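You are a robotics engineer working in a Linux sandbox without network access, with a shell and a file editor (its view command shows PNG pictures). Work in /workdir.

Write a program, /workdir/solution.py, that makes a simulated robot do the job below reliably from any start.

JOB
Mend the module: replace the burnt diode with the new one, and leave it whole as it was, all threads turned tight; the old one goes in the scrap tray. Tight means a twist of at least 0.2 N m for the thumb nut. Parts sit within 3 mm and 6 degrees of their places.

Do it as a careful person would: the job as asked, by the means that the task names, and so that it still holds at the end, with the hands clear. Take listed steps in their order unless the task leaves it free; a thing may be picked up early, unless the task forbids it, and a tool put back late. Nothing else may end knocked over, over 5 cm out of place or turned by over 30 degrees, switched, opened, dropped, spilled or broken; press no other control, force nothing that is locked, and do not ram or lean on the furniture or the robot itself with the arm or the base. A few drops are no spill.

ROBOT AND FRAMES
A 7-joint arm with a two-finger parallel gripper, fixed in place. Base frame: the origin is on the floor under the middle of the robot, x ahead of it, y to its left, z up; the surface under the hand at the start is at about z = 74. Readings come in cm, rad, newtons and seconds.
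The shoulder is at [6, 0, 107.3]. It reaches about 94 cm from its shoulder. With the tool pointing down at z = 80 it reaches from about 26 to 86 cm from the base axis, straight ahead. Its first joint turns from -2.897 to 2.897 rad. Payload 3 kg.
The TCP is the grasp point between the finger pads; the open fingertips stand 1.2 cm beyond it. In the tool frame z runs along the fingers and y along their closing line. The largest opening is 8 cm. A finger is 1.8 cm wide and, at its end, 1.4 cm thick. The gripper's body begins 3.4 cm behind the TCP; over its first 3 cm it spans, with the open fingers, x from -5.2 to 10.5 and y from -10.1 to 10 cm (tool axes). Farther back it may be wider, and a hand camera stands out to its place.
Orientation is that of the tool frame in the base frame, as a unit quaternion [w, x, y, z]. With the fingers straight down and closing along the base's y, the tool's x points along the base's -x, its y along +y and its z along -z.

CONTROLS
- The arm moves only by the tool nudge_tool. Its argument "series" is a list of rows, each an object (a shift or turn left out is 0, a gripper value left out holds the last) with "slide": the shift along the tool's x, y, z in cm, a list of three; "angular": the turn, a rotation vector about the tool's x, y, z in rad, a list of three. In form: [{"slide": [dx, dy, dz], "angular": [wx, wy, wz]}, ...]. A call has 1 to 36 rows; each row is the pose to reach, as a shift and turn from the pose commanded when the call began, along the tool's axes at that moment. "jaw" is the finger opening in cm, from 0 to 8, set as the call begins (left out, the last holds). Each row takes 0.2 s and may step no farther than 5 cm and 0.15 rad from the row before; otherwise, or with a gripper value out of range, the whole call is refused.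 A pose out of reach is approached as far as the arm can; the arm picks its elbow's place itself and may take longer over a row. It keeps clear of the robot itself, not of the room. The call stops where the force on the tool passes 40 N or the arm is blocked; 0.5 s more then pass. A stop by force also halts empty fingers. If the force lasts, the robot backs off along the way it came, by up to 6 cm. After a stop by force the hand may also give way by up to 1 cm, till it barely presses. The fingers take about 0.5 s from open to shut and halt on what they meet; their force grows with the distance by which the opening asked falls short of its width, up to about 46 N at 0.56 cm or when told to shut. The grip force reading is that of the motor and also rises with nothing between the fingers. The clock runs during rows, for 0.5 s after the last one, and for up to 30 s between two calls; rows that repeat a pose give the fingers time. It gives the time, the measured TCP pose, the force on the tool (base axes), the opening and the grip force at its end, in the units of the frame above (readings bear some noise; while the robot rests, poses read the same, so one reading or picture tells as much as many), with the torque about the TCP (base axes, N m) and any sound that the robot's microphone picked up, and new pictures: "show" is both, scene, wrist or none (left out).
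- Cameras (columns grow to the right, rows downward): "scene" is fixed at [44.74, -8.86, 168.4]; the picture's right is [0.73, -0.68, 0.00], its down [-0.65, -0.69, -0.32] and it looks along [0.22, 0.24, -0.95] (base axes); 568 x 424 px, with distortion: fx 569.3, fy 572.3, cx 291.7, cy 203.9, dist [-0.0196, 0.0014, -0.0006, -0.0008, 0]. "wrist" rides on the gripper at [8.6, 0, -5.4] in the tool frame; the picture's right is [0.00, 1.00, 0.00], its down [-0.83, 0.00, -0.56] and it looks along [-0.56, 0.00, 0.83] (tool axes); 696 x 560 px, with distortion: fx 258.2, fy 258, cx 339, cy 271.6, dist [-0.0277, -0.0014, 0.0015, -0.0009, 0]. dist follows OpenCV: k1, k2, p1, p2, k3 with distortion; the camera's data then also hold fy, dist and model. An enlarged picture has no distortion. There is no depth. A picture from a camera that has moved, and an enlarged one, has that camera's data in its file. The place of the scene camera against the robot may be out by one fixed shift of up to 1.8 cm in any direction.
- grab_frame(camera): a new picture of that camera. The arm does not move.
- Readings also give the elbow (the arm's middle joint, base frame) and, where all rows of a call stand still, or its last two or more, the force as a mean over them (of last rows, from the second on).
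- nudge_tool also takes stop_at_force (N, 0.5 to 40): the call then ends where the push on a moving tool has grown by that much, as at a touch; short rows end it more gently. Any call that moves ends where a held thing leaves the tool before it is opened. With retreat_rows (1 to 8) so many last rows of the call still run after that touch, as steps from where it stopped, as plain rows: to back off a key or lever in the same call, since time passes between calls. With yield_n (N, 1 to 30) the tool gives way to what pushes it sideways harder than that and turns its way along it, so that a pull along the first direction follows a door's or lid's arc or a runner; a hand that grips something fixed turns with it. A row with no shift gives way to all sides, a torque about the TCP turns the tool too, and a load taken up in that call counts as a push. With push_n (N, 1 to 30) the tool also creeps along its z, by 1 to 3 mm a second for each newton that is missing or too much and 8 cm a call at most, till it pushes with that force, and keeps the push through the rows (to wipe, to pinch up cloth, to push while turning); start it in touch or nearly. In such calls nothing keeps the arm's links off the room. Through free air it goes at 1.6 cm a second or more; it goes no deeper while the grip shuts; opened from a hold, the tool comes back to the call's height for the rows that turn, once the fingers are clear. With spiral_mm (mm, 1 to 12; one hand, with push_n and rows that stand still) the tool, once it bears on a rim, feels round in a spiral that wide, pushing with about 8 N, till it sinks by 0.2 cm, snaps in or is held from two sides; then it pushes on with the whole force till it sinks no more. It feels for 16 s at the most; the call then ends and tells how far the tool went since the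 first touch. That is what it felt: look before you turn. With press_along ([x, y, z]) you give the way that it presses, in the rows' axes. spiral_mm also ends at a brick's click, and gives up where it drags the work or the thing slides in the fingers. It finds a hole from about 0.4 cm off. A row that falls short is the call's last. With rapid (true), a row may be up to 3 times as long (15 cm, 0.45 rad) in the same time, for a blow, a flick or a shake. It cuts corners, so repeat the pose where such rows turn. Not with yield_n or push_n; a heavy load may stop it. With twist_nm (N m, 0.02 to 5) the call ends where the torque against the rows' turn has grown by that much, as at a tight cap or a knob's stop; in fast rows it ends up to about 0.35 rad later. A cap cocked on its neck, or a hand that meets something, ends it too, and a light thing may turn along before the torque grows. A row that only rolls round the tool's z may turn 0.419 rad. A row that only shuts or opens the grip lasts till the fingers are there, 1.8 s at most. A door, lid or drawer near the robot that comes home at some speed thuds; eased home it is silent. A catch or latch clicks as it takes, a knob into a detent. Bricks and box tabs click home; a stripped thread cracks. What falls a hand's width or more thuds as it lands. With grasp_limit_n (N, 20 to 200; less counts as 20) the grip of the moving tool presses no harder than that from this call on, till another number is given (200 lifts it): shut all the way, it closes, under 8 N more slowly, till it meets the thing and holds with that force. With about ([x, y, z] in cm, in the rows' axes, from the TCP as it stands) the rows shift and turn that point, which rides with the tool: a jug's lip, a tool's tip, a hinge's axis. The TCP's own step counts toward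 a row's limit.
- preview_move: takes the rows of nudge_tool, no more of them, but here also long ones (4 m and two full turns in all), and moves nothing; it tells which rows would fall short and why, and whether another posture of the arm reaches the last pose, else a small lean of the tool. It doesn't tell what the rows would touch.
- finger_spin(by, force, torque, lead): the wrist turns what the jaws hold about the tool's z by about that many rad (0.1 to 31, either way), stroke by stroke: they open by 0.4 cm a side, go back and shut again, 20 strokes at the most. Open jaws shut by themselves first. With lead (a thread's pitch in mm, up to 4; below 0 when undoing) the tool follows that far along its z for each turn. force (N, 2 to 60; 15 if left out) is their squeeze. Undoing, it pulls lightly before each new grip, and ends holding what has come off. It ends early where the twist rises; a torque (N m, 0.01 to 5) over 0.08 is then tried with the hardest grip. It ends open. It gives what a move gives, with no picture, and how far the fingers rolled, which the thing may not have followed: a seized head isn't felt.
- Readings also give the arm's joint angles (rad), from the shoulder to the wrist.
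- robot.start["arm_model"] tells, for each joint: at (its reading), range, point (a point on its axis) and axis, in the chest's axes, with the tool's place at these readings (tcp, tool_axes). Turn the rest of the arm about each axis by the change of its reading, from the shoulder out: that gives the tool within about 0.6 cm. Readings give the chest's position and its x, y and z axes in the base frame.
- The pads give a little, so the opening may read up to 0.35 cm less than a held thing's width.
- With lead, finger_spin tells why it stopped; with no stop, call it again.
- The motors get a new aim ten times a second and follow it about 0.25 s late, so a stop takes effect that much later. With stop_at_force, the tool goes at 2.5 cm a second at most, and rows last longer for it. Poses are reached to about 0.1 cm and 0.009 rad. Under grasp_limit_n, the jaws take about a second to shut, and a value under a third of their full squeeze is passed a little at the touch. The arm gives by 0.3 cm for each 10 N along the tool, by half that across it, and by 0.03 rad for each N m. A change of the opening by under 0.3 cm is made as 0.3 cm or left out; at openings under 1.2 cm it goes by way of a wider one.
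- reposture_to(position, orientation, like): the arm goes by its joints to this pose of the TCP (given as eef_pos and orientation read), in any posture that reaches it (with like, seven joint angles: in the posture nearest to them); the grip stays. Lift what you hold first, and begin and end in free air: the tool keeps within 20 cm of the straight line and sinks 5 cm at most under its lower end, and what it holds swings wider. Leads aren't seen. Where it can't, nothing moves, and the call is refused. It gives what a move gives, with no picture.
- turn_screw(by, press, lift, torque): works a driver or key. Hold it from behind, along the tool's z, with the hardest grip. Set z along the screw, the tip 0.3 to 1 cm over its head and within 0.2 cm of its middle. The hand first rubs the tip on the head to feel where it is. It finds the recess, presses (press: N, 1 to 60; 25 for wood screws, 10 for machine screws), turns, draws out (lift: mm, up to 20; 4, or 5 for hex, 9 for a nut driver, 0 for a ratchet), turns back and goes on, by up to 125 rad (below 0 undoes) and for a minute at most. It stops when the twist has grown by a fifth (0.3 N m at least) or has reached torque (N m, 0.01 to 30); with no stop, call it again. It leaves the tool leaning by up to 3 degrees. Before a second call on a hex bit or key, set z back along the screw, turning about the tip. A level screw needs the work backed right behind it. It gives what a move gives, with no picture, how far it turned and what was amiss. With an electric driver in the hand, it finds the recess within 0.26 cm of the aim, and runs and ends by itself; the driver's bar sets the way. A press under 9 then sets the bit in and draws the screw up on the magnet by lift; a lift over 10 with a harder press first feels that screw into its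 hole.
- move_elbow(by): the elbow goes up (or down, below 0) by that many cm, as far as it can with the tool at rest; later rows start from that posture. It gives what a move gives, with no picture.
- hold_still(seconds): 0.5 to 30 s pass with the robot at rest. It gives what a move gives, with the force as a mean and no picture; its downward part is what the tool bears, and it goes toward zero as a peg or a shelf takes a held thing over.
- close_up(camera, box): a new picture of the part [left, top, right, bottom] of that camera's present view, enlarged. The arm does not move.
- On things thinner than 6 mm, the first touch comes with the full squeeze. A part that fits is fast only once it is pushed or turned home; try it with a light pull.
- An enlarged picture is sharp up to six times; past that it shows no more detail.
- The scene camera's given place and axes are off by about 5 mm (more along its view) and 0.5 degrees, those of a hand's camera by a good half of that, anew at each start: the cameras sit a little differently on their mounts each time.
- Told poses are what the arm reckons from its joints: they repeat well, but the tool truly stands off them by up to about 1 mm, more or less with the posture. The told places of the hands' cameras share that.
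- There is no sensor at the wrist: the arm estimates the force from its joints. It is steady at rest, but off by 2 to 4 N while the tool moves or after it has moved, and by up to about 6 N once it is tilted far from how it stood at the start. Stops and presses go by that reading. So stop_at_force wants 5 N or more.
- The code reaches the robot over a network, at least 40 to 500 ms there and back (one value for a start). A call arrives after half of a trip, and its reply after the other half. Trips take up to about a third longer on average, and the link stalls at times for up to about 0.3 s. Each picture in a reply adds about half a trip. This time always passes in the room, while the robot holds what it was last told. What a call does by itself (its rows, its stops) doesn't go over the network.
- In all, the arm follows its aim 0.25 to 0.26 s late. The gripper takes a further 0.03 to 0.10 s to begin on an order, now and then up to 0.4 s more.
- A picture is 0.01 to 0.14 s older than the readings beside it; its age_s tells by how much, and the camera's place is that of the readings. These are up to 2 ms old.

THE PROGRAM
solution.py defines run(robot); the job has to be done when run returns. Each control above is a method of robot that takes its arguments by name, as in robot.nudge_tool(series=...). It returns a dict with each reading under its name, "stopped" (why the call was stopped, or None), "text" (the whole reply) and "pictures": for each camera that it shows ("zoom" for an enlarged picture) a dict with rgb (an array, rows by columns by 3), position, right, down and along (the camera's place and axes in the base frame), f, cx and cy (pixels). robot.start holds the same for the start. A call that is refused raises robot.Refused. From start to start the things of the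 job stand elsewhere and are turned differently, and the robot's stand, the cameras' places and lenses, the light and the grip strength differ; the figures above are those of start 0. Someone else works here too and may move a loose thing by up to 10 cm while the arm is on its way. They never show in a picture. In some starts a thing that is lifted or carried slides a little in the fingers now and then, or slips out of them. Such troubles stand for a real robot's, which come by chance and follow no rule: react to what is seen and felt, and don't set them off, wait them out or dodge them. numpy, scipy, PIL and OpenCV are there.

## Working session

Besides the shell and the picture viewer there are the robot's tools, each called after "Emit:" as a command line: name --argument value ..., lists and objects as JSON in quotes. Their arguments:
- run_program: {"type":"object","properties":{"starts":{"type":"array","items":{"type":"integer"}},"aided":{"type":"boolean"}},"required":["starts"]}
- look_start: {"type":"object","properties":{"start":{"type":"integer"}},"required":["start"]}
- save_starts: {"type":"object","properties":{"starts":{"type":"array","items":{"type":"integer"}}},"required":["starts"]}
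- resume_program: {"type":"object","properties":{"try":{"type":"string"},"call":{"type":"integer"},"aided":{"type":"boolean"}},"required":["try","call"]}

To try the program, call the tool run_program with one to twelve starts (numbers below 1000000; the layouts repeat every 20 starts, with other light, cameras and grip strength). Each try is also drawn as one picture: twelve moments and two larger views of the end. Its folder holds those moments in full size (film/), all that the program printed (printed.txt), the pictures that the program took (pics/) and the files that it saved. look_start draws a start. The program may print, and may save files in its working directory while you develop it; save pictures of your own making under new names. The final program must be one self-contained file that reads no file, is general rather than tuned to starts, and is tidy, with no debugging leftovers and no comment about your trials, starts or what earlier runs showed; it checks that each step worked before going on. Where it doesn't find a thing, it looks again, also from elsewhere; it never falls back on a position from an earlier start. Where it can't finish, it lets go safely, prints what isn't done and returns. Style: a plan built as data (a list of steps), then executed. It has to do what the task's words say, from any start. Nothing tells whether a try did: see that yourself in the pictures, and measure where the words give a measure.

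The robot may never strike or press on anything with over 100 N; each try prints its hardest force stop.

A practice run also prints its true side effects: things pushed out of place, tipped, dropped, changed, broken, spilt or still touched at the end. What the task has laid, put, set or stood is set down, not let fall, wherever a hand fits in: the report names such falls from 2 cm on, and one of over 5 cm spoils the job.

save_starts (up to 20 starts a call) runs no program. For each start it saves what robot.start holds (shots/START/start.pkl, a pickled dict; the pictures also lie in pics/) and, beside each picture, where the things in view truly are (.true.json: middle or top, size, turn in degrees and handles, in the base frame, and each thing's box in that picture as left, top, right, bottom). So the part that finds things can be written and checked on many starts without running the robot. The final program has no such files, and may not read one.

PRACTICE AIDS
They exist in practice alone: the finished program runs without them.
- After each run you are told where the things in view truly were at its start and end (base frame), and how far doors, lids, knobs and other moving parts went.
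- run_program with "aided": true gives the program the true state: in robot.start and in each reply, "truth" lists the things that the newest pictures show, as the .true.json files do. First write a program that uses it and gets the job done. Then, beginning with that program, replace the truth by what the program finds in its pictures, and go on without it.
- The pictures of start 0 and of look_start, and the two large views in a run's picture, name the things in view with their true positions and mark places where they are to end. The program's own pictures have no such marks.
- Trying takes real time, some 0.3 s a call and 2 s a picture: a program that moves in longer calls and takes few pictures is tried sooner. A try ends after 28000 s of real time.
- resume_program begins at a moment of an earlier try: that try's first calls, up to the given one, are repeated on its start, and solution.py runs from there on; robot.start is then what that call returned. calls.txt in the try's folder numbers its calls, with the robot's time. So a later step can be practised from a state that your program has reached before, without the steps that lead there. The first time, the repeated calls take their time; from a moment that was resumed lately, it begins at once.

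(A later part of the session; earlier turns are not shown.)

View /workdir/dev/t.png

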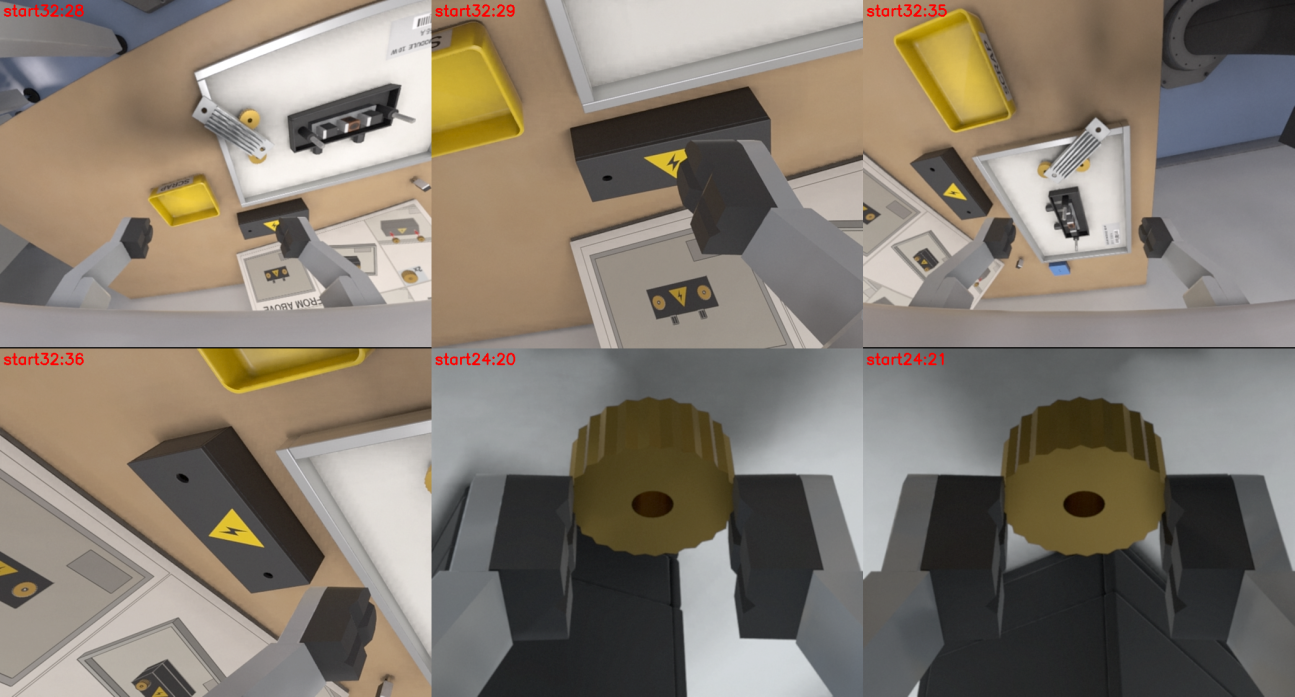

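View /workdir/runs/016_start32/film.png

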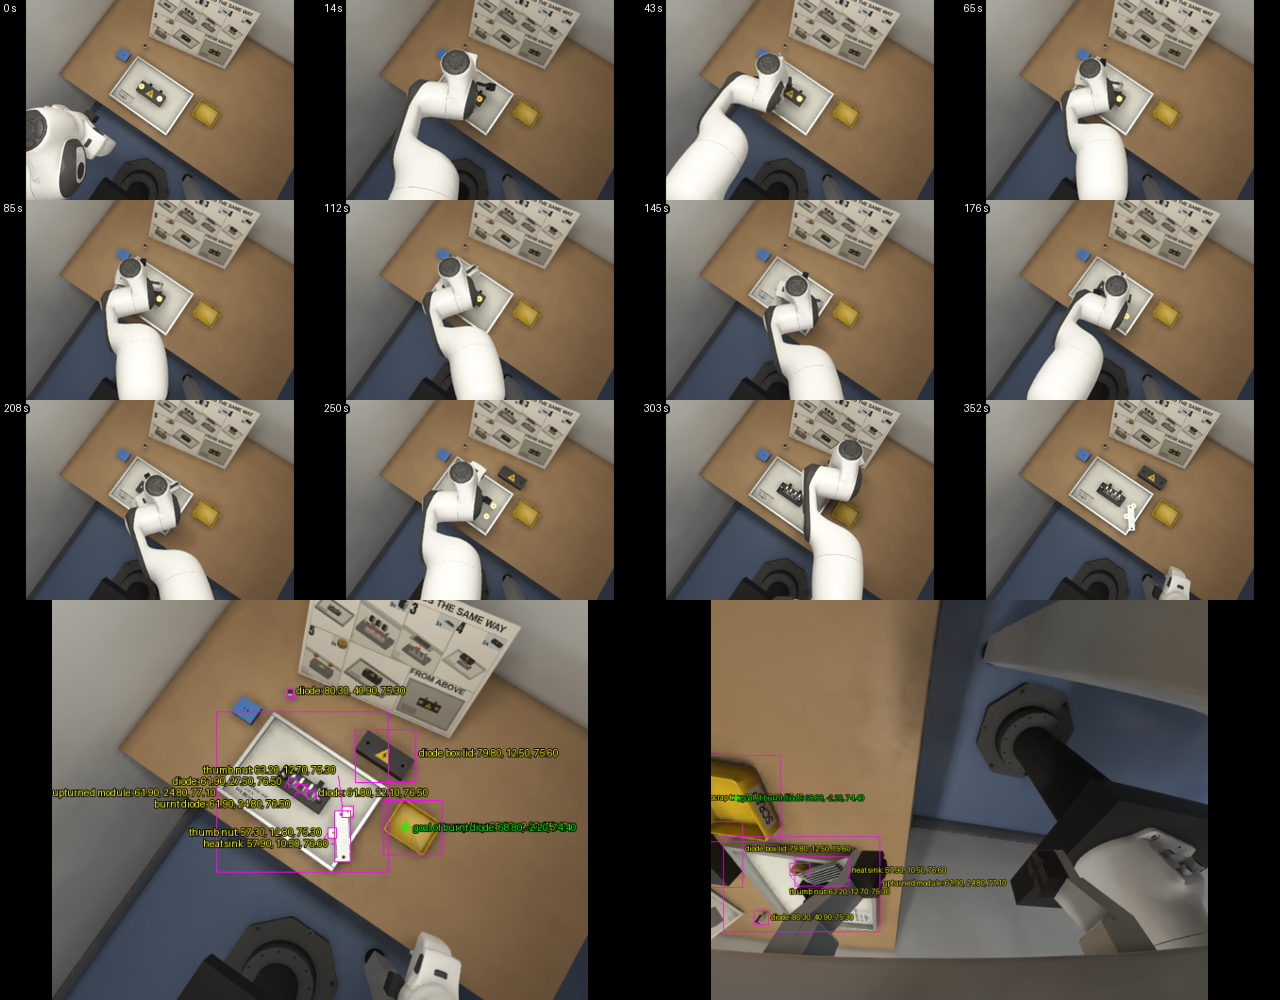

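```bash
cd /workdir && wc -l src/*.py && cat src/a_geometry.py src/b_shapes.py
```

```text
  107 src/a_geometry.py
  250 src/b_shapes.py
  325 src/c_vision.py
  184 src/d_arm.py
  292 src/e_bench.py
  312 src/f_eyes.py
  353 src/g_job.py
 1823 total
"""Mend a solar module: swap the burnt diode in its box for a new one and close the box again.

Lengths are in cm, angles in rad. A pose is a 4 x 4 matrix. The module's frame has its origin on
the table under the middle of the box, x along the box and y towards the cable glands.
"""
import itertools
from dataclasses import dataclass

import cv2
import numpy as np
from scipy import ndimage
from scipy.spatial.transform import Rotation

# ---------------------------------------------------------------------------------------------
# Poses
# ---------------------------------------------------------------------------------------------

UP = np.array([0.0, 0.0, 1.0])
inverse = np.linalg.inv
length = np.linalg.norm


def pose(position=(0, 0, 0), turn=(0, 0, 0)):
    """The pose with this position and this rotation vector."""
    result = np.eye(4)
    result[:3, :3] = cv2.Rodrigues(np.array(turn, float))[0]
    result[:3, 3] = position
    return result


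def shift(x=0.0, y=0.0, z=0.0):
    return pose((x, y, z))


def spin(angle):
    return pose(turn=(0, 0, angle))


def spin_about(point, angle):
    """A turn about the upright line through a point."""
    return shift(*point) @ spin(angle) @ shift(*-point)


def nudged(frame, change):
    """The frame shifted and turned along its own axes by six numbers."""
    return frame @ pose(change[:3], change[3:6])


def placed(frame, points):
    return np.asarray(points) @ frame[:3, :3].T + frame[:3, 3]


def turn_of(frame):
    return Rotation.from_matrix(frame[:3, :3]).as_rotvec()


def yaw_of(frame):
    return np.arctan2(frame[1, 0], frame[0, 0])


def tilt_of(frame):
    return np.arccos(np.clip(frame[2, 2], -1, 1))


def stood_up(frame):
    return shift(*frame[:3, 3]) @ spin(yaw_of(frame))


def gap(first, second):
    """Distance and angle between two poses."""
    between = inverse(first) @ second
    return length(between[:3, 3]), length(turn_of(between))


def wrapped(angle):
    return (angle + np.pi) % (2 * np.pi) - np.pi


def spaced(low, high, step):
    """Middles of the equal cells, each about one step long, that fill a stretch."""
    count = max(1, round((high - low) / step))
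    return low + (np.arange(count) + 0.5) * (high - low) / count


def lattice(*axes):
    return np.stack(np.meshgrid(*axes, indexing="ij"), -1).reshape(-1, len(axes))


def block(size_x, size_y, bottom, top, x=0.0, y=0.0):
    """A box as its low and high corner."""
    return np.array([[x - size_x / 2, y - size_y / 2, bottom], [x + size_x / 2, y + size_y / 2, top]])


def grown(box, margin):
    return box + np.array([[-margin], [margin]])


def corners(box):
    return lattice(*box.T)


def surface(box, step):
    """Points on all faces of a box, edges included."""
    points = lattice(*[np.linspace(low, high, int(np.ceil((high - low) / step)) + 1) for low, high in box.T])
    return points[np.isclose(points[:, None], box).any((1, 2))]


# ---------------------------------------------------------------------------------------------
# Shapes: edges to fit, coloured patches to search for, boxes that hide and obstruct
# ---------------------------------------------------------------------------------------------


def line(start, end, step, normal=UP, other_normal=None):
    """Edge samples: point, direction, and the normals of the two faces that meet there."""
    start, end = np.array(start, float), np.array(end, float)
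    span = length(end - start)
    along = (end - start) / span
    other_normal = normal if other_normal is None else other_normal
    return [(start + along * s, along, normal, other_normal) for s in spaced(0, span, step)]


def outline(points, z, step, normal=UP):
    following = [*points[1:], points[0]]
    return [edge for a, b in zip(points, following) for edge in line((*a, z), (*b, z), step, normal)]


def rim(box, step):
    """The outline of a box's top face."""
    (x0, y0, _), (x1, y1, top) = box
    return outline([(x0, y0), (x1, y0), (x1, y1), (x0, y1)], top, step)


def ring(radius, z, count, x=0.0, y=0.0, facing=1.0, walled=False):
    """A level circle on a face that looks up or down, or at the end of a round wall."""
    edges = []
    for angle in spaced(0, 2 * np.pi, 2 * np.pi / count):
        out = np.array([np.cos(angle), np.sin(angle), 0.0])
        edges.append(((x, y, z) + radius * out, np.cross(UP, out), facing * UP, out if walled else facing * UP))
    return edges


def post(radius, bottom, top, step, x=0.0, y=0.0):
    """Lines up a round wall. Their opposed normals mark them as seen only in outline."""
    edges = []
    for angle in spaced(0, 2 * np.pi, np.pi / 10):
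        out = np.array([np.cos(angle), np.sin(angle), 0.0])
        edges += line((x, y, bottom) + radius * out, (x, y, top) + radius * out, step, out, -out)
    return edges


def box_edges(box, step):
    edges, axes = [], np.eye(3)
    for run in range(3):
        a, b = (run + 1) % 3, (run + 2) % 3
        for side_a, side_b in itertools.product((0, 1), repeat=2):
            ends = box.copy()
            ends[:, a], ends[:, b] = box[side_a, a], box[side_b, b]
            edges += line(*ends, step, axes[a] * (2 * side_a - 1), axes[b] * (2 * side_b - 1))
    return edges


def face(box, axis, side, step):
    """Points that cover one face of a box."""
    return lattice(*[[box[side, k]] if k == axis else spaced(*box[:, k], step) for k in range(3)])


def skin(box, step, colour, without=()):
    """Patches on a box's faces: colour, points, normal and the area of each point."""
    patches = []
    for axis, side in itertools.product(range(3), (0, 1)):
        if (axis, side) not in without:
            points = face(box, axis, side, step)
            area = np.prod(np.delete(box[1] - box[0], axis))
            patches.append((colour, points, np.eye(3)[axis] * (2 * side - 1), area / len(points)))
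    return patches


def sheet(box, step, colour, hole=None, weight=1.0):
    """A patch on a box's top face, less the part within a hole."""
    points = face(box, 2, 1, step)
    if hole is not None:
        points = points[((points < hole[0]) | (points > hole[1]))[:, :2].any(1)]
    return [(colour, points, UP, weight * step * step)]


def flat(lists):
    return list(itertools.chain.from_iterable(lists))


class Shape:
    def __init__(self, edges=(), patches=(), boxes=()):
        table = np.array(edges, float).reshape(-1, 4, 3)
        self.points, self.directions, self.normals = table[:, 0], table[:, 1], table[:, 2:]
        self.rounded = length(self.normals.sum(1), axis=1) < 1e-6
        self.patches = list(patches)
        self.boxes = list(boxes)


def joined(parts):
    """One shape from (shape, pose) pairs that are square to each other."""
    edges = [np.concatenate([placed(frame, shape.points)[:, None], shape.directions[:, None] @ frame[:3, :3].T,
                             shape.normals @ frame[:3, :3].T], 1) for shape, frame in parts]
    boxes = [np.sort(placed(frame, box), 0) for shape, frame in parts for box in shape.boxes]
    return Shape(np.vstack(edges), boxes=boxes)


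# ---------------------------------------------------------------------------------------------
# The things of the job. Each has its origin in the middle of its foot.
# ---------------------------------------------------------------------------------------------

TABLE = 74.0
FRAME = block(34, 24, 0, 2.0)
BACK_SHEET = block(32, 22, 0, 0.6)
BOX_BASE = block(13.58, 5.58, 0.6, 2.17)
SOCKET_STRIP = block(8.22, 2.0, 0.6, 2.0)
STUDS = (-5.0, 5.0)
STUD_TOP = 6.3
SOCKETS = (-2.7, 0.0, 2.7)
DIODE_SEAT, LID_SEAT, SINK_SEAT, NUT_SEAT = 1.1, 2.2, 3.8, 5.4
NUT_FREE = 6.0
BOX_SPACE = block(15, 7, 0.6, 7.0)
THREAD_PITCH = 0.1
TRAY_FLOOR = 0.4
FINGER_PLAY = 1.3


@dataclass(eq=False)
class Kind:
    """What things of one kind have in common."""
    shape: Shape
    colour: str                                 # by which it is spotted
    area: tuple                                 # least and most of that colour in view, cm^2
    bounds: np.ndarray
    solids: list = None                         # boxes that the hand keeps out of, if not the bounds
    middle: float = 0.0                         # height of the point that is gripped
    grips: tuple = ()                           # closing lines, as (angle from its x axis, width)
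    leans: float = np.pi                        # how far from its z axis the fingers may point
    rests: tuple = ((0, 0, 0),)                 # turns in which it may lie, upright first
    slants: tuple = ()                          # turns from which it settles upright when let go
    twins: tuple = (0.0,)                       # turns about its z axis that change nothing
    on_pins: bool = False                       # upright, it tips about its x axis at a touch

    @property
    def opening(self):
        """The opening at which the fingers pass over it."""
        return max(width for _, width in self.grips) + FINGER_PLAY

    def resting(self, turn):
        """Its pose when it lies so turned, centred on the origin of a level surface."""
        turned = pose(turn=turn)
        points = placed(turned, corners(self.bounds))
        return shift(*-placed(turned, (0, 0, self.middle))[:2], -points[:, 2].min()) @ turned


def walls(outer, inner):
    """The four boxes between two outlines."""
    (wide, deep, top), (in_x, in_y, _) = outer[1], inner[1]
    return flat((block(wide - in_x, 2 * deep, 0, top, x=side * (wide + in_x) / 2),
                 block(2 * wide, deep - in_y, 0, top, y=side * (deep + in_y) / 2)) for side in (-1, 1))


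def module_kind():
    edges = (box_edges(FRAME, 1.5) + rim(block(32, 22, 0, 2.0), 1.5) + box_edges(BOX_BASE, 0.3) + rim(SOCKET_STRIP, 0.4)
             + flat(ring(0.2, STUD_TOP, 20, x) + post(0.29, 5.5, 6.15, 0.07, x) for x in STUDS))
    patches = (sheet(block(32, 22, 0, 1.0), 2.0, "pale", hole=block(20, 13, 0, 1))
               + sheet(block(12, 4, 0, 2.2), 1.0, "dark", hole=block(4, 5, 0, 1), weight=5)
               + sheet(block(40, 30, 0, 0), 1.5, "table", hole=block(36, 26, 0, 1)))
    solids = [BACK_SHEET, BOX_BASE, *walls(FRAME, BACK_SHEET), block(7, 1.6, 0.6, 2.1, y=3.6),
              *(block(1.5, 1.5, 0.6, STUD_TOP, x) for x in STUDS)]
    return Kind(Shape(edges, patches), "dark", (12, 220), FRAME, solids)


def lid_kind():
    body = block(13.58, 5.58, 0, 3.2)
    edges = (box_edges(body, 0.25) + outline([(-2.0, -1.64), (2.0, -1.64), (0, 1.78)], 3.2, 0.15)
             + flat(ring(0.38, 3.2, 16, x) for x in STUDS))
    sign = np.array([(x, y, 3.2) for x, y in ((-1.4, -1.35), (1.4, -1.35), (-0.9, -0.8), (0.9, -0.8), (-0.15, 1.1))])
    patches = (skin(body, 1.0, "dark", without=[(2, 1)]) + sheet(body, 0.8, "dark", hole=block(4.2, 3.8, 0, 1))
               + [("gold", sign, UP, 3.0), ("dark", sign[:4] * (1, -1, 1), UP, 3.0)])
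    return Kind(Shape(edges, patches, [body]), "dark", (35, 160), body,
                middle=2.0, grips=((np.pi / 2, 5.6),), leans=0.35)


def sink_kind():
    plate, comb = block(12, 3, 0, 0.3), block(8, 3, 0.3, 1.2)
    fins = [block(8, 0.2, 0.3, 1.2, y=0.56 * k) for k in np.arange(6) - 2.5]
    edges = (box_edges(plate, 0.15) + flat(ring(0.38, 0.3, 24, x) for x in STUDS)
             + flat(rim(fin, 0.5) for fin in fins)
             + flat(line((x, y, 0.3), (x, y, 1.2), 0.3, (np.sign(x), 0, 0))
                    for fin in fins for x, y in lattice(*fin.T[:2])))
    patches = sheet(plate, 0.6, "metal", hole=comb) + skin(comb, 0.6, "metal")
    return Kind(Shape(edges, patches, [plate, *fins]), "metal", (14, 70), block(12, 3, 0, 1.2),
                middle=0.6, grips=((np.pi / 2, 3.0),), leans=0.35, twins=(0.0, np.pi))


def nut_kind():
    edges = post(1.32, 0.1, 1.4, 0.25)
    for z, facing in ((1.5, 1), (0.0, -1)):
        edges += ring(1.32, z, 60, facing=facing, walled=True) + ring(0.32, z, 24, facing=facing)
    patches = []
    for z, facing in ((1.5, 1), (0.0, -1)):
        points = lattice(spaced(-1.3, 1.3, 0.3), spaced(-1.3, 1.3, 0.3), [z])
        patches.append(("gold", points[np.abs(length(points[:, :2], axis=1) - 0.85) < 0.42], facing * UP, 0.09))
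    for point, _, _, out in ring(1.28, 0, 12, walled=True):
        patches.append(("gold", point + np.outer(spaced(0, 1.5, 0.4), UP), out, 0.25))
    turns = tuple(np.arange(12) * np.pi / 6)
    return Kind(Shape(edges, patches, [block(1.86, 1.86, 0, 1.5)]), "gold", (1.5, 10), block(2.64, 2.64, 0, 1.5),
                middle=0.75, grips=tuple((turn, 2.62) for turn in turns[:6]),
                rests=((0, 0, 0), (np.pi / 2, 0, 0)), slants=((0.45, 0, 0), (-0.45, 0, 0)), twins=turns)


def diode_kind(colour):
    """The stripe is at the +x end."""
    body, rest, stripe = block(1.78, 1.18, 0.91, 2.69), block(1.4, 1.2, 0.9, 2.7, -0.2), block(0.4, 1.2, 0.9, 2.7, 0.7)
    border = [edge for edge in box_edges(stripe, 0.12) if abs(edge[0][0] - 0.5) < 1e-6]
    sides = [(point, along, *[other if abs(normal[0]) else normal] * 2) for point, along, normal, other in border]
    edges = box_edges(body, 0.1) + sides + flat(post(0.15, 0.15, 0.85, 0.14, x) for x in (-0.45, 0.45))
    patches = skin(rest, 0.3, colour, without=[(0, 1)]) + skin(stripe, 0.2, "stripe", without=[(0, 0)])
    quarter = np.pi / 2
    return Kind(Shape(edges, patches, [body]), colour, (0.8, 7), block(1.8, 1.2, 0, 2.7),
                middle=2.0, grips=((quarter, 1.2), (0.0, 1.8)), on_pins=True,
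                rests=((0, 0, 0), (quarter, 0, 0), (-quarter, 0, 0), (0, quarter, 0), (0, -quarter, 0), (np.pi, 0, 0)))


def tray_kind():
    outer, floor = block(11, 9, 0, 2.8), block(10, 8, 0, TRAY_FLOOR)
    patches = skin(outer, 0.7, "gold") + flat(sheet(block(15, 13, 0, z), 0.7, "not gold", outer, 0.3) for z in (0, 2.8))
    return Kind(Shape(patches=patches), "gold", (40, 200), outer, [floor, *walls(outer, floor)])


def holder_kind():
    body = block(6, 5, 0, 1.6)
    return Kind(Shape(patches=skin(body, 0.5, "blue")), "blue", (12, 70), body)


def leaflet_kind():
    """A card that leans back from its foot line, the x axis."""
    slope = np.array([0.0, 0.5, 1.0])
    normal = np.array([0.0, -0.89, 0.45])

    def on_card(xs, heights):
        return np.array([(x, 0, 0) + slope * height for x in xs for height in heights])

    across, up = np.linspace(-20, 20, 21), np.linspace(1, 12, 6)
    patches = [("pale", on_card(across, (0.5, 1.5)), normal, 1.0),
               ("table", lattice(across, (-1.0, -2.0), [0.0]), UP, 1.0),
               ("pale", on_card((-20.4, -19.5, 19.5, 20.4), up), normal, 1.0),
               ("table", on_card((-22.8, -21.8, 21.8, 22.8), up[:3]), normal, 2.0)]
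    steps = [block(45, 21 - y, 0, min(2 * (y + 3), 27), y=(21 + y) / 2) for y in np.arange(-1.5, 12, 1.5)]
    return Kind(Shape(patches=patches), "pale", (0, 0), block(42, 19.3, 0, 26.5, y=9.65), steps)


MODULE, LID, SINK, NUT = module_kind(), lid_kind(), sink_kind(), nut_kind()
DIODE, BURNT_DIODE = diode_kind("dark"), diode_kind("scorched")
TRAY, HOLDER, LEAFLET = tray_kind(), holder_kind(), leaflet_kind()
```

```bash
cd /workdir && cat src/c_vision.py
```

```text
# ---------------------------------------------------------------------------------------------
# Pictures
# ---------------------------------------------------------------------------------------------


def soft_step(values, middle, width):
    return np.tanh((values - middle) / width)


def guess_white(rgb):
    """How white paper may look in a picture, from the tint of its bright, nearly grey parts."""
    pixels = cv2.blur(rgb.astype(np.float32), (5, 5))[::4, ::4].reshape(-1, 3) + 1
    tint = pixels / pixels[:, 1:2]
    grey = (np.abs(np.log(tint[:, 0] / tint[:, 2]) - 0.05) < 0.25) & (pixels.max(1) < 250)
    if grey.sum() < 50:
        return np.full(3, 190.0)
    return 190.0 * np.median(tint[grey & (pixels[:, 1] >= np.median(pixels[grey, 1]))], axis=0)


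class View:
    """A picture with its camera. Hiders are (pose, box) pairs that stand before the lens."""

    def __init__(self, picture, white=175.0, mounting=np.eye(4), hiders=()):
        self.picture = picture
        self.rgb = (picture["rgb"] * (175.0 / white)).astype(np.float32)
        self.size = np.array(self.rgb.shape[1::-1])
        self.told = np.eye(4)
        axes = np.column_stack([picture[name] for name in ("right", "down", "along")])
        self.told[:3, :3] = Rotation.from_matrix(axes).as_matrix()
        self.told[:3, 3] = picture["position"]
        self.camera = self.told @ mounting
        self.focal = np.array([picture["f"], picture.get("fy", picture["f"])])
        self.centre = np.array([picture["cx"], picture["cy"]])
        self.distortion = picture.get("dist", np.zeros(5))
        self.hiders = list(hiders)
        self._colours = None

    @property
    def eye(self):
        return self.camera[:3, 3]

    def pixels(self, local):
        """Pixels of points given in the camera's frame."""
        flat = np.clip(local[..., :2] / np.maximum(local[..., 2:], 1e-3), -2.0, 2.0)
        x, y = flat[..., 0], flat[..., 1]
        k1, k2, p1, p2 = self.distortion[:4]
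        r2 = x * x + y * y
        radial = 1 + k1 * r2 + k2 * r2 * r2
        bent = np.stack([x * radial + 2 * p1 * x * y + p2 * (r2 + 2 * x * x),
                         y * radial + p1 * (r2 + 2 * y * y) + 2 * p2 * x * y], -1)
        return bent * self.focal + self.centre

    def project(self, points):
        return self.pixels(placed(inverse(self.camera), points))

    def holds(self, pixels, border=0):
        return ((pixels >= border) & (pixels <= self.size - 1 - border)).all(-1)

    def on_level(self, pixel, z):
        """Where the ray through a pixel meets a level plane, or None."""
        matrix = np.array([[self.focal[0], 0, self.centre[0]], [0, self.focal[1], self.centre[1]], [0, 0, 1]])
        flat = cv2.undistortPoints(np.array([[pixel]], float), matrix, np.array(self.distortion, float))
        ray = self.camera[:3, :3] @ (*flat[0, 0], 1.0)
        return self.eye + ray * (z - self.eye[2]) / ray[2] if ray[2] < -0.2 else None

    def scale_at(self, point):
        """Pixels for each cm at a point."""
        return self.focal[0] / max(placed(inverse(self.camera), point)[2], 1.0)

    def hidden(self, points, hiders=()):
        """Which points lie behind a box."""
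        result = np.zeros(len(points), bool)
        for frame, box in [*self.hiders, *hiders]:
            back = inverse(frame)
            start = placed(back, points)
            ray = placed(back, self.eye) - start
            ray = ray / length(ray, axis=1, keepdims=True) + 1e-9
            crossings = (box[:, None] + np.array([0.03, -0.03])[:, None, None] - start) / ray
            result |= crossings.max(0).min(1) > np.maximum(crossings.min(0).max(1), 0.05)
        return result

    def uncovered(self):
        """1 for the pixels that no hider covers, else 0."""
        mask = np.ones(self.rgb.shape[:2], np.uint8)
        for frame, box in self.hiders:
            local = placed(inverse(self.camera) @ frame, lattice(*np.linspace(*box, 5).T))
            if (local[:, 2] > 0.5).sum() > 2:
                pixels = self.pixels(local[local[:, 2] > 0.5])
                cv2.fillConvexPoly(mask, cv2.convexHull(np.rint(pixels).astype(np.int32)), 0)
        return mask

    def colour(self, name):
        """How well each pixel suits a colour, from -1 to 1; 0 where it is covered."""
        if self._colours is None:
            smooth = cv2.GaussianBlur(self.rgb, (0, 0), 0.9)
            red, green, blue = np.moveaxis(np.log(smooth + 6), -1, 0)
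            level = smooth.max(-1)
            warmth, yellowness = red - blue, 2 * green - red - blue
            neutral = soft_step(0.2, np.abs(warmth), 0.06)
            gold = np.minimum(soft_step(warmth, 0.8, 0.12), soft_step(yellowness, 0.25, 0.1))
            dark = np.min([soft_step(76, level, 12), -gold, soft_step(0.45, warmth * (level / 50) ** 2, 0.1)], 0)
            burnt = np.minimum(soft_step(red - green, 0.33, 0.06), soft_step(0.1, yellowness, 0.1))
            colours = {
                "gold": gold,
                "not gold": -gold,
                "table": np.min([soft_step(warmth, 0.25, 0.06), -gold, -dark], 0),
                "pale": np.minimum(neutral, soft_step(level, 85, 15)),
                "metal": np.minimum(neutral, soft_step(level, 30, 8)),
                "stripe": np.minimum(soft_step(0.35, np.abs(warmth), 0.08), soft_step(level, 55, 12)),
                "dark": dark,
                "blue": np.minimum(soft_step(-warmth, 0.55, 0.12), soft_step(level, 60, 12)),
                "burnt": burnt,
                "scorched": np.maximum(burnt, dark),
            }
            mask = self.uncovered()
            self._colours = {key: value * mask for key, value in colours.items()}
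        return self._colours[name]

    def colour_at(self, name, pixels):
        """The same at given pixels; 0 outside the picture."""
        column, row = np.moveaxis(np.clip(np.rint(pixels).astype(int), 0, self.size - 1), -1, 0)
        return self.colour(name)[row, column] * self.holds(pixels)


# ---------------------------------------------------------------------------------------------
# Fitting a shape's edges to pictures
# ---------------------------------------------------------------------------------------------


class EdgeScan:
    """The edges that a picture shows on short lines across a shape's visible edges."""

    def __init__(self, view, shape, local, reach, hiders):
        frame = view.camera @ local
        world = placed(frame, shape.points)
        sight = view.eye - world
        sight /= length(sight, axis=1, keepdims=True)
        facing = np.einsum("nkj,nj->nk", shape.normals @ frame[:3, :3].T, sight).max(1)
        shown = np.where(shape.rounded, facing < 0.16 * length(np.cross(sight, frame[:3, 2]), axis=1), facing > 0.08)
        pixels = view.pixels(placed(local, shape.points))
        along = view.pixels(placed(local, shape.points + 0.02 * shape.directions)) - pixels
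        self.scale = view.focal[0] / np.maximum(placed(local, shape.points)[:, 2], 1.0)
        keep = shown & view.holds(pixels, 5) & (length(along, axis=1) > 0.004 * self.scale)
        keep[keep] = ~view.hidden(world[keep], [*hiders, *((frame, box) for box in shape.boxes)])
        self.view, self.points, self.start = view, shape.points[keep], pixels[keep]
        self.scale = float(np.median(self.scale[keep])) if keep.any() else 1.0
        along = along[keep] / length(along[keep], axis=1, keepdims=True)
        self.across = along[:, ::-1] * (1, -1)
        self.half = int(np.clip(reach * self.scale, 6, 160)) + 4
        self.strength = self.position = np.zeros((0, 2 * self.half + 1))
        if keep.any():
            self._read(along)

    def _read(self, along):
        steps = np.arange(-self.half, self.half + 1)
        lines = self.start[:, None] + steps[None, :, None] * self.across[:, None]
        profile = np.mean([cv2.remap(self.view.rgb, (lines + side * along[:, None]).astype(np.float32), None,
                                     cv2.INTER_LINEAR, borderMode=cv2.BORDER_REPLICATE)
                           for side in np.linspace(-3, 3, 5)], 0)
        slope = length(ndimage.gaussian_filter1d(profile, 1.1, axis=1, order=1), axis=2)
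        contrast = slope / (ndimage.uniform_filter1d(profile.mean(2), 9, axis=1) + 25)
        before, after = np.roll(slope, 1, 1), np.roll(slope, -1, 1)
        peak = (slope >= before) & (slope > after) & (contrast > 0.022)
        self.strength = np.where(peak, contrast ** 2 / (contrast ** 2 + 0.05 ** 2), 0.0)
        self.position = steps + 0.5 * (before - after) / np.minimum(before - 2 * slope + after, -1e-6)

    def offsets(self, local):
        """How far across its line each sample falls with the shape at this pose, in pixels."""
        return ((self.view.pixels(placed(local, self.points)) - self.start) * self.across).sum(1)

    def blurred(self, width):
        """Edge strength along each line, each edge spread over a width given in cm."""
        spread = max(width * self.scale, 1.2)
        steps = np.arange(-int(2 * spread), int(2 * spread) + 1)
        fall = -(steps / spread)[None] ** 2 / 2
        return np.exp(ndimage.grey_dilation(np.log(self.strength + 1e-3), structure=fall))

    def nearest(self, offsets, width):
        """For each sample, the miss to the edge that suits it best, and the weight of that match."""
        misses = np.where(self.strength > 0, self.position - offsets[:, None], 1e3)
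        weights = self.strength / (1 + (misses / max(width * self.scale, 1.0)) ** 2) ** 2
        best = (np.arange(len(offsets)), weights.argmax(1))
        return misses[best], weights[best]


def fit_edges(sightings, spread, hiders=()):
    """Find the numbers that lay the shapes' edges on the pictures' edges.

    A sighting is (view, shape, placing); placing(numbers) is the shape's pose in the camera's frame.
    Each number starts at 0 and may be out by about its spread. Gives the numbers and the share of
    the visible edges that were found.
    """
    spread = np.array(spread, float)
    free = np.flatnonzero(spread)
    numbers = np.zeros(len(spread))

    def scanned(reach):
        scans = [(EdgeScan(view, shape, placing(numbers), reach, hiders), placing)
                 for view, shape, placing in sightings]
        return [(scan, placing) for scan, placing in scans if len(scan.points)]

    def slopes(scan, placing):
        here = scan.offsets(placing(numbers))
        steps = np.diag(spread)[free] * 1e-3
        return here, np.column_stack([(scan.offsets(placing(numbers + step)) - here) * 1e3 for step in steps])

    def doubt(scans):
        return max(np.percentile(length(slopes(*pair)[1], axis=1), 80) / pair[0].scale for pair in scans)

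    scans = scanned(0.1)
    if sum(len(scan.points) for scan, _ in scans) < 12:
        return numbers, 0.0
    reach = doubt(scans)
    scans = scanned(2.2 * reach)
    numbers[free] = spread[free] * best_match([(scan, slopes(scan, placing)[1]) for scan, placing in scans], reach)
    share = 0.0
    for width in (0.08, 0.04, 0.025):
        scans = scanned(4 * width)
        for _ in range(4 if scans else 0):
            stiffness, pull, found = np.eye(len(free)), -numbers[free] / spread[free], []
            for scan, placing in scans:
                here, slope = slopes(scan, placing)
                misses, weights = scan.nearest(here, width)
                found.append(weights > 0.12)
                weighted = slope.T * weights / max(width * scan.scale, 1.0) ** 2
                stiffness += weighted @ slope
                pull += weighted @ misses
            numbers[free] += spread[free] * np.linalg.solve(stiffness, pull)
            share = np.concatenate(found).mean()
    return numbers, share


def best_match(scans, reach):
    """Search, from coarse to fine, for the change (in spreads) that puts the most samples on edges."""
    random = np.random.default_rng(0)
    count = scans[0][1].shape[1]
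    trials = random.uniform(-1.3, 1.3, (4000, count))
    for step in 0.25 * 0.55 ** np.arange(6):
        score = -(trials ** 2).sum(1) * 0.01 * sum(len(slope) for _, slope in scans) / count
        for scan, slope in scans:
            every = max(1, len(slope) // 250)
            strength = scan.blurred(max(step * reach * 0.6, 0.02))[::every]
            columns = np.clip(np.rint(trials @ slope[::every].T).astype(int) + scan.half, 0, 2 * scan.half)
            score += every * strength[np.arange(len(strength)), columns].sum(1)
        best = trials[np.argsort(-score)[:40]]
        trials = np.vstack([best, np.repeat(best, 40, 0) + random.normal(0, step * 0.6, (1600, count))])
    return best[0]


def fit_pose(views, shape, guess, spread, hiders=(), pivot=None):
    """The pose near a guess at which a shape suits the pictures, and the share of edges found.

    The spread is of shifts along and turns about the axes of the pivot: level ones if none is given.
    """
    pivot = shift(*guess[:3, 3]) if pivot is None else pivot
    rest = inverse(pivot) @ guess
    sightings = [(view, shape, lambda numbers, base=inverse(view.camera) @ pivot: nudged(base, numbers) @ rest)
                 for view in views]
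    numbers, share = fit_edges(sightings, spread, hiders)
    return nudged(pivot, numbers) @ rest, share


def fit_simplest(views, shape, guess, spreads, hiders=(), pivot=None):
    """Of fits with more and more freedom, the first that is about as good as any."""
    fits = [fit_pose(views, shape, guess, spread, hiders, pivot) for spread in spreads]
    best = max(share for _, share in fits)
    return next(fit for fit in fits if fit[1] > best - 0.08)


# ---------------------------------------------------------------------------------------------
# Searching by colour
# ---------------------------------------------------------------------------------------------


def blobs(view, kind, z):
    """Where on a level plane the picture has spots of a kind's colour and size."""
    mask = cv2.morphologyEx((view.colour(kind.colour) > 0.01).astype(np.uint8), cv2.MORPH_CLOSE, np.ones((2, 2)))
    _, _, stats, centres = cv2.connectedComponentsWithStats(mask)
    spots = []
    for count, centre in zip(stats[1:, cv2.CC_STAT_AREA], centres[1:]):
        point = view.on_level(centre, z) if count >= 10 else None
        if point is not None:
            local = placed(inverse(view.camera), point)
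            area = count / view.scale_at(point) ** 2 * local[2] / length(local)
            if kind.area[0] <= area <= kind.area[1]:
                spots.append(point)
    return spots


def colour_score(views, shape, frames):
    """For each of many poses, how well the shape's colours suit the pictures, from -1 to 1."""
    turns, origins = frames[:, :3, :3], frames[:, None, :3, 3]
    total, weight = 0.0, 1e-6
    for view in views:
        for colour, points, normal, area in shape.patches:
            world = points @ turns.transpose(0, 2, 1) + origins
            sight = view.eye - world.mean(1)
            shown = area * np.maximum((turns @ normal * sight).sum(1) / length(sight, axis=1), 0)
            if shown.any():
                total += shown * view.colour_at(colour, view.project(world)).sum(1)
                weight += shown * len(points)
    return total / weight


def level_poses(places):
    """Level poses from rows of x, y, z and yaw."""
    frames = np.tile(np.eye(4), (len(places), 1, 1))
    cos, sin = np.cos(places[:, 3]), np.sin(places[:, 3])
    frames[:, 0, 0], frames[:, 0, 1], frames[:, 1, 0], frames[:, 1, 1] = cos, -sin, sin, cos
    frames[:, :3, 3] = places[:, :3]
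    return frames


def search_colours(views, shape, place, spread, lying=np.eye(4), trials=1000):
    """The best level pose within a spread of a place (both x, y, z, yaw), and its score."""
    random = np.random.default_rng(0)
    spread = np.array(spread, float)
    places = place + random.uniform(-1, 1, (trials, 4)) * spread
    for step in 0.15 * 0.5 ** np.arange(5):
        scores = colour_score(views, shape, level_poses(places) @ lying)
        best = places[np.argsort(-scores)[:10]]
        places = np.vstack([best, np.repeat(best, 15, 0) + random.normal(0, step, (150, 4)) * spread])
    return level_poses(best[:1])[0] @ lying, scores.max()
```

```bash
cd /workdir && cat src/d_arm.py
```

```text
# ---------------------------------------------------------------------------------------------
# The arm. A stance is a tool pose as six numbers: position, heading (where the wrist camera
# faces, seen from above) and lean (a turn about the base's x and y).
# ---------------------------------------------------------------------------------------------

SHOULDER = np.array([6.0, 0.0, 107.3])
UPPER_ARM, FOREARM, WRIST_ASIDE, WRIST_BEHIND = 32.6, 39.3, 8.8, 20.7
LEAST_BEND, ROLL_MIDDLE, ROLL_PLAY = -0.2, -0.785, 2.55
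DOWNWARD = np.diag([-1.0, 1.0, -1.0, 1.0])
TOUCH = 6.0


class Trouble(Exception):
    """Something did not go as it should."""


def tool_at(stance):
    return pose(stance[:3], (*stance[4:], 0)) @ spin(stance[3]) @ DOWNWARD


def stance_of(tool):
    lean = np.cross(-UP, tool[:3, 2]) / np.sinc(lean_of(tool) / np.pi)
    return np.array([*tool[:3, 3], yaw_of(pose(turn=-lean) @ tool @ DOWNWARD), *lean[:2]])


def lean_of(tools):
    return np.arccos(np.clip(-tools[..., 2, 2], -1, 1))


def bearing(point):
    return np.arctan2(point[1] - SHOULDER[1], point[0] - SHOULDER[0])


def posture(tools):
    """For tool poses: the distance from shoulder to wrist, the wrist's bend, its roll from mid-range."""
    out = tools[..., :3, 3] - WRIST_BEHIND * tools[..., :3, 2] - SHOULDER
    x, y, z = np.einsum("...ij,...i->j...", tools[..., :3, :3], out)
    aside = np.hypot(x, y) - WRIST_ASIDE
    stretch = np.hypot(aside, z)
    at_wrist = np.arccos(np.clip((stretch ** 2 + FOREARM ** 2 - UPPER_ARM ** 2) / (2 * stretch * FOREARM), -1, 1))
    return stretch, np.arctan2(aside, z) - at_wrist, wrapped(np.arctan2(y, -x) - ROLL_MIDDLE)


def reachable(tools, spare=0.15):
    stretch, bend, roll = posture(tools)
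    return (stretch > 30) & (stretch < UPPER_ARM + FOREARM - spare) & (bend > LEAST_BEND) & (np.abs(roll) < ROLL_PLAY)


def upright_tool(position, roll):
    """The tool pointing straight down, with the last joint so far from mid-range."""
    return tool_at([*position, bearing(position) - ROLL_MIDDLE - roll, 0, 0])


def finger_boxes(opening):
    parts = ((1.8, 0.0, 1.4, -1.2, 1.2), (2.0, 0.3, 2.4, -2.4, -1.2), (2.2, 0.0, 3.6, -3.7, -2.4))
    return [block(wide, outer - inner, back, front, y=side * (opening + inner + outer) / 2)
            for wide, inner, outer, back, front in parts for side in (-1, 1)]


PALM = block(6.6, 20.2, -12, -3.5)
HAND_BOXES = [PALM, block(10.4, 14, -12, -4.5), block(7.7, 9, -12, -3.5, x=3.85), block(4, 9, -12, -4.4, x=7),
              block(4, 9, -12, -5.6, x=8.6)]
HAND_POINTS = np.vstack([surface(box, 3.0) for box in (*HAND_BOXES, block(13, 13, -32, -12))]
                        + [surface(box * (1, 1, 0) + (0, 0, box[1, 2]), 1.2) for box in HAND_BOXES])


def hand_points(opening):
    return np.vstack([HAND_POINTS, *(surface(box, 0.8) for box in finger_boxes(opening))])


def eased(stances, step):
    """Tool poses, one for each row, that run along a line of stances and start and end gently."""
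    changes = np.diff(stances, axis=0)
    rows = np.maximum(length(changes[:, :3], axis=1) / step,
                      (np.abs(changes[:, 3]) + length(changes[:, 4:], axis=1)) / 0.14)
    marks = np.concatenate([[0], np.cumsum(rows + 1e-6)])
    count = int(np.ceil(min(marks[-1] + 2, 3 * marks[-1])))
    paces = np.minimum(np.minimum(np.arange(1, count + 1), np.arange(count, 0, -1)), 3)
    times = np.cumsum(paces) / paces.sum() * marks[-1]
    return [tool_at(stance) for stance in np.transpose([np.interp(times, marks, numbers) for numbers in stances.T])]


class Arm:
    """Moves the tool to absolute poses. Keeps the measured pose (frame) and the commanded one (aim)."""

    def __init__(self, robot):
        self.robot = robot
        self.carrying = self.halted = False
        self._read(robot.start)
        self.aim = self.frame

    def _read(self, reply):
        w, x, y, z = reply["orientation"]
        self.frame = pose(reply["eef_pos"], Rotation.from_quat((x, y, z, w)).as_rotvec())
        self.opening = reply["grip_width"]
        self.roll = reply["joint angles"][6] - ROLL_MIDDLE

    def _order(self, control, aim=None, **arguments):
        """One call, after which the commanded pose is this aim, or else wherever the tool has got to."""
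        reply = control(**arguments)
        self._read(reply)
        self.halted = aim is None or bool(reply["stopped"]) or np.greater(gap(aim, self.frame), (0.8, 0.08)).any()
        self.aim = self.frame if self.halted else aim
        if self.carrying and (self.opening < 0.5 or "left the tool" in (reply["stopped"] or "")):
            self.carrying = False
            raise Trouble("it slipped out of the fingers")
        return reply

    def _send(self, steps, **options):
        """One call with rows given as (shift, turn) from the commanded pose."""
        series = [{"slide": list(map(float, slide)), "angular": list(map(float, turn))} for slide, turn in steps]
        return self._order(self.robot.nudge_tool, self.aim @ pose(*steps[-1]), series=series, **options)

    def follow(self, tools, **options):
        """Run through tool poses. Tells whether the last one was reached without a stop."""
        while tools:
            steps = [(step[:3, 3], turn_of(step)) for step in inverse(self.aim) @ tools[:36]]
            steps = list(itertools.takewhile(lambda step: length(step[1]) < 2.9, steps))
            self._send(steps, **options)
            if self.halted:
                return False
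            tools = tools[len(steps):]
        return True

    def trim(self):
        """In free air: let the commanded pose, which is only reckoned, drift towards the measured one."""
        miss = inverse(self.aim) @ self.frame
        self.aim = self.aim @ pose(0.3 * miss[:3, 3], 0.3 * turn_of(miss))

    def line_to(self, target):
        """The stances here and at a target, with the turn between them inside the last joint's range."""
        start, end = stance_of(self.aim), stance_of(target)
        turn = wrapped(bearing(end) - bearing(start)) - (posture(target)[2] - self.roll)
        end[3] = start[3] + turn + wrapped(end[3] - start[3] - turn)
        return np.array([start, end])

    def move(self, target, step=1.5):
        if max(gap(self.aim, target)) > 0.002 and not self.follow(eased(self.line_to(target), step) + [target]):
            raise Trouble("the arm was held up")

    def rise(self, height, step=1.5):
        self.move(shift(z=height) @ self.aim, step)

    def feel(self, way, careful=0.6):
        """Shift by a vector, slowly on its last part, until something is touched. Tells whether it was."""
        start, span = self.aim, length(way)
        quick = max(span - careful, 0.0)
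        marks = [*np.linspace(0, quick, int(np.ceil(quick / 0.45)) + 1)[1:],
                 *np.linspace(quick, span, int(np.ceil((span - quick) / 0.15)) + 1)[1:]]
        if self.follow([shift(*way * mark / span) @ start for mark in marks], stop_at_force=TOUCH):
            return False
        self.aim = shift(*way * ((self.frame - start)[:3, 3] @ way) / span ** 2) @ start
        return True

    def feel_down(self, target, beyond=0.0):
        """Sink to a pose, and so far beyond it, until something is touched. Gives the height left over it."""
        self.move(shift(z=self.aim[2, 3] - target[2, 3]) @ target)
        for _ in range(3):
            before = self.aim[2, 3] - target[2, 3]
            touched = self.feel(-UP * (before + beyond), 0.6 + beyond)
            height = self.frame[2, 3] - target[2, 3]
            if not touched or height < 0.15 or height > before - 0.1:
                break
        return height

    def press_down(self, force):
        """Push straight down, feeling round for a way in if there is none."""
        along = (-self.frame[2, :3]).tolist()
        self._order(self.robot.nudge_tool, series=[{}] * 10, push_n=force, spiral_mm=3, press_along=along)

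    def set_jaw(self, opening):
        self.carrying = False
        self._send([(np.zeros(3), np.zeros(3))] * 2, jaw=opening)

    def stroke(self, angle, advance, opening):
        """Set the fingers, then roll about the tool's z while advancing along it."""
        count = int(np.ceil(abs(angle) / 0.4))
        shares = np.arange(count + 1) / count
        self._send([((0, 0, advance * share), (0, 0, angle * share)) for share in shares], jaw=opening)

    def spin_fingers(self, **arguments):
        return self._order(self.robot.finger_spin, **arguments)["text"]
```

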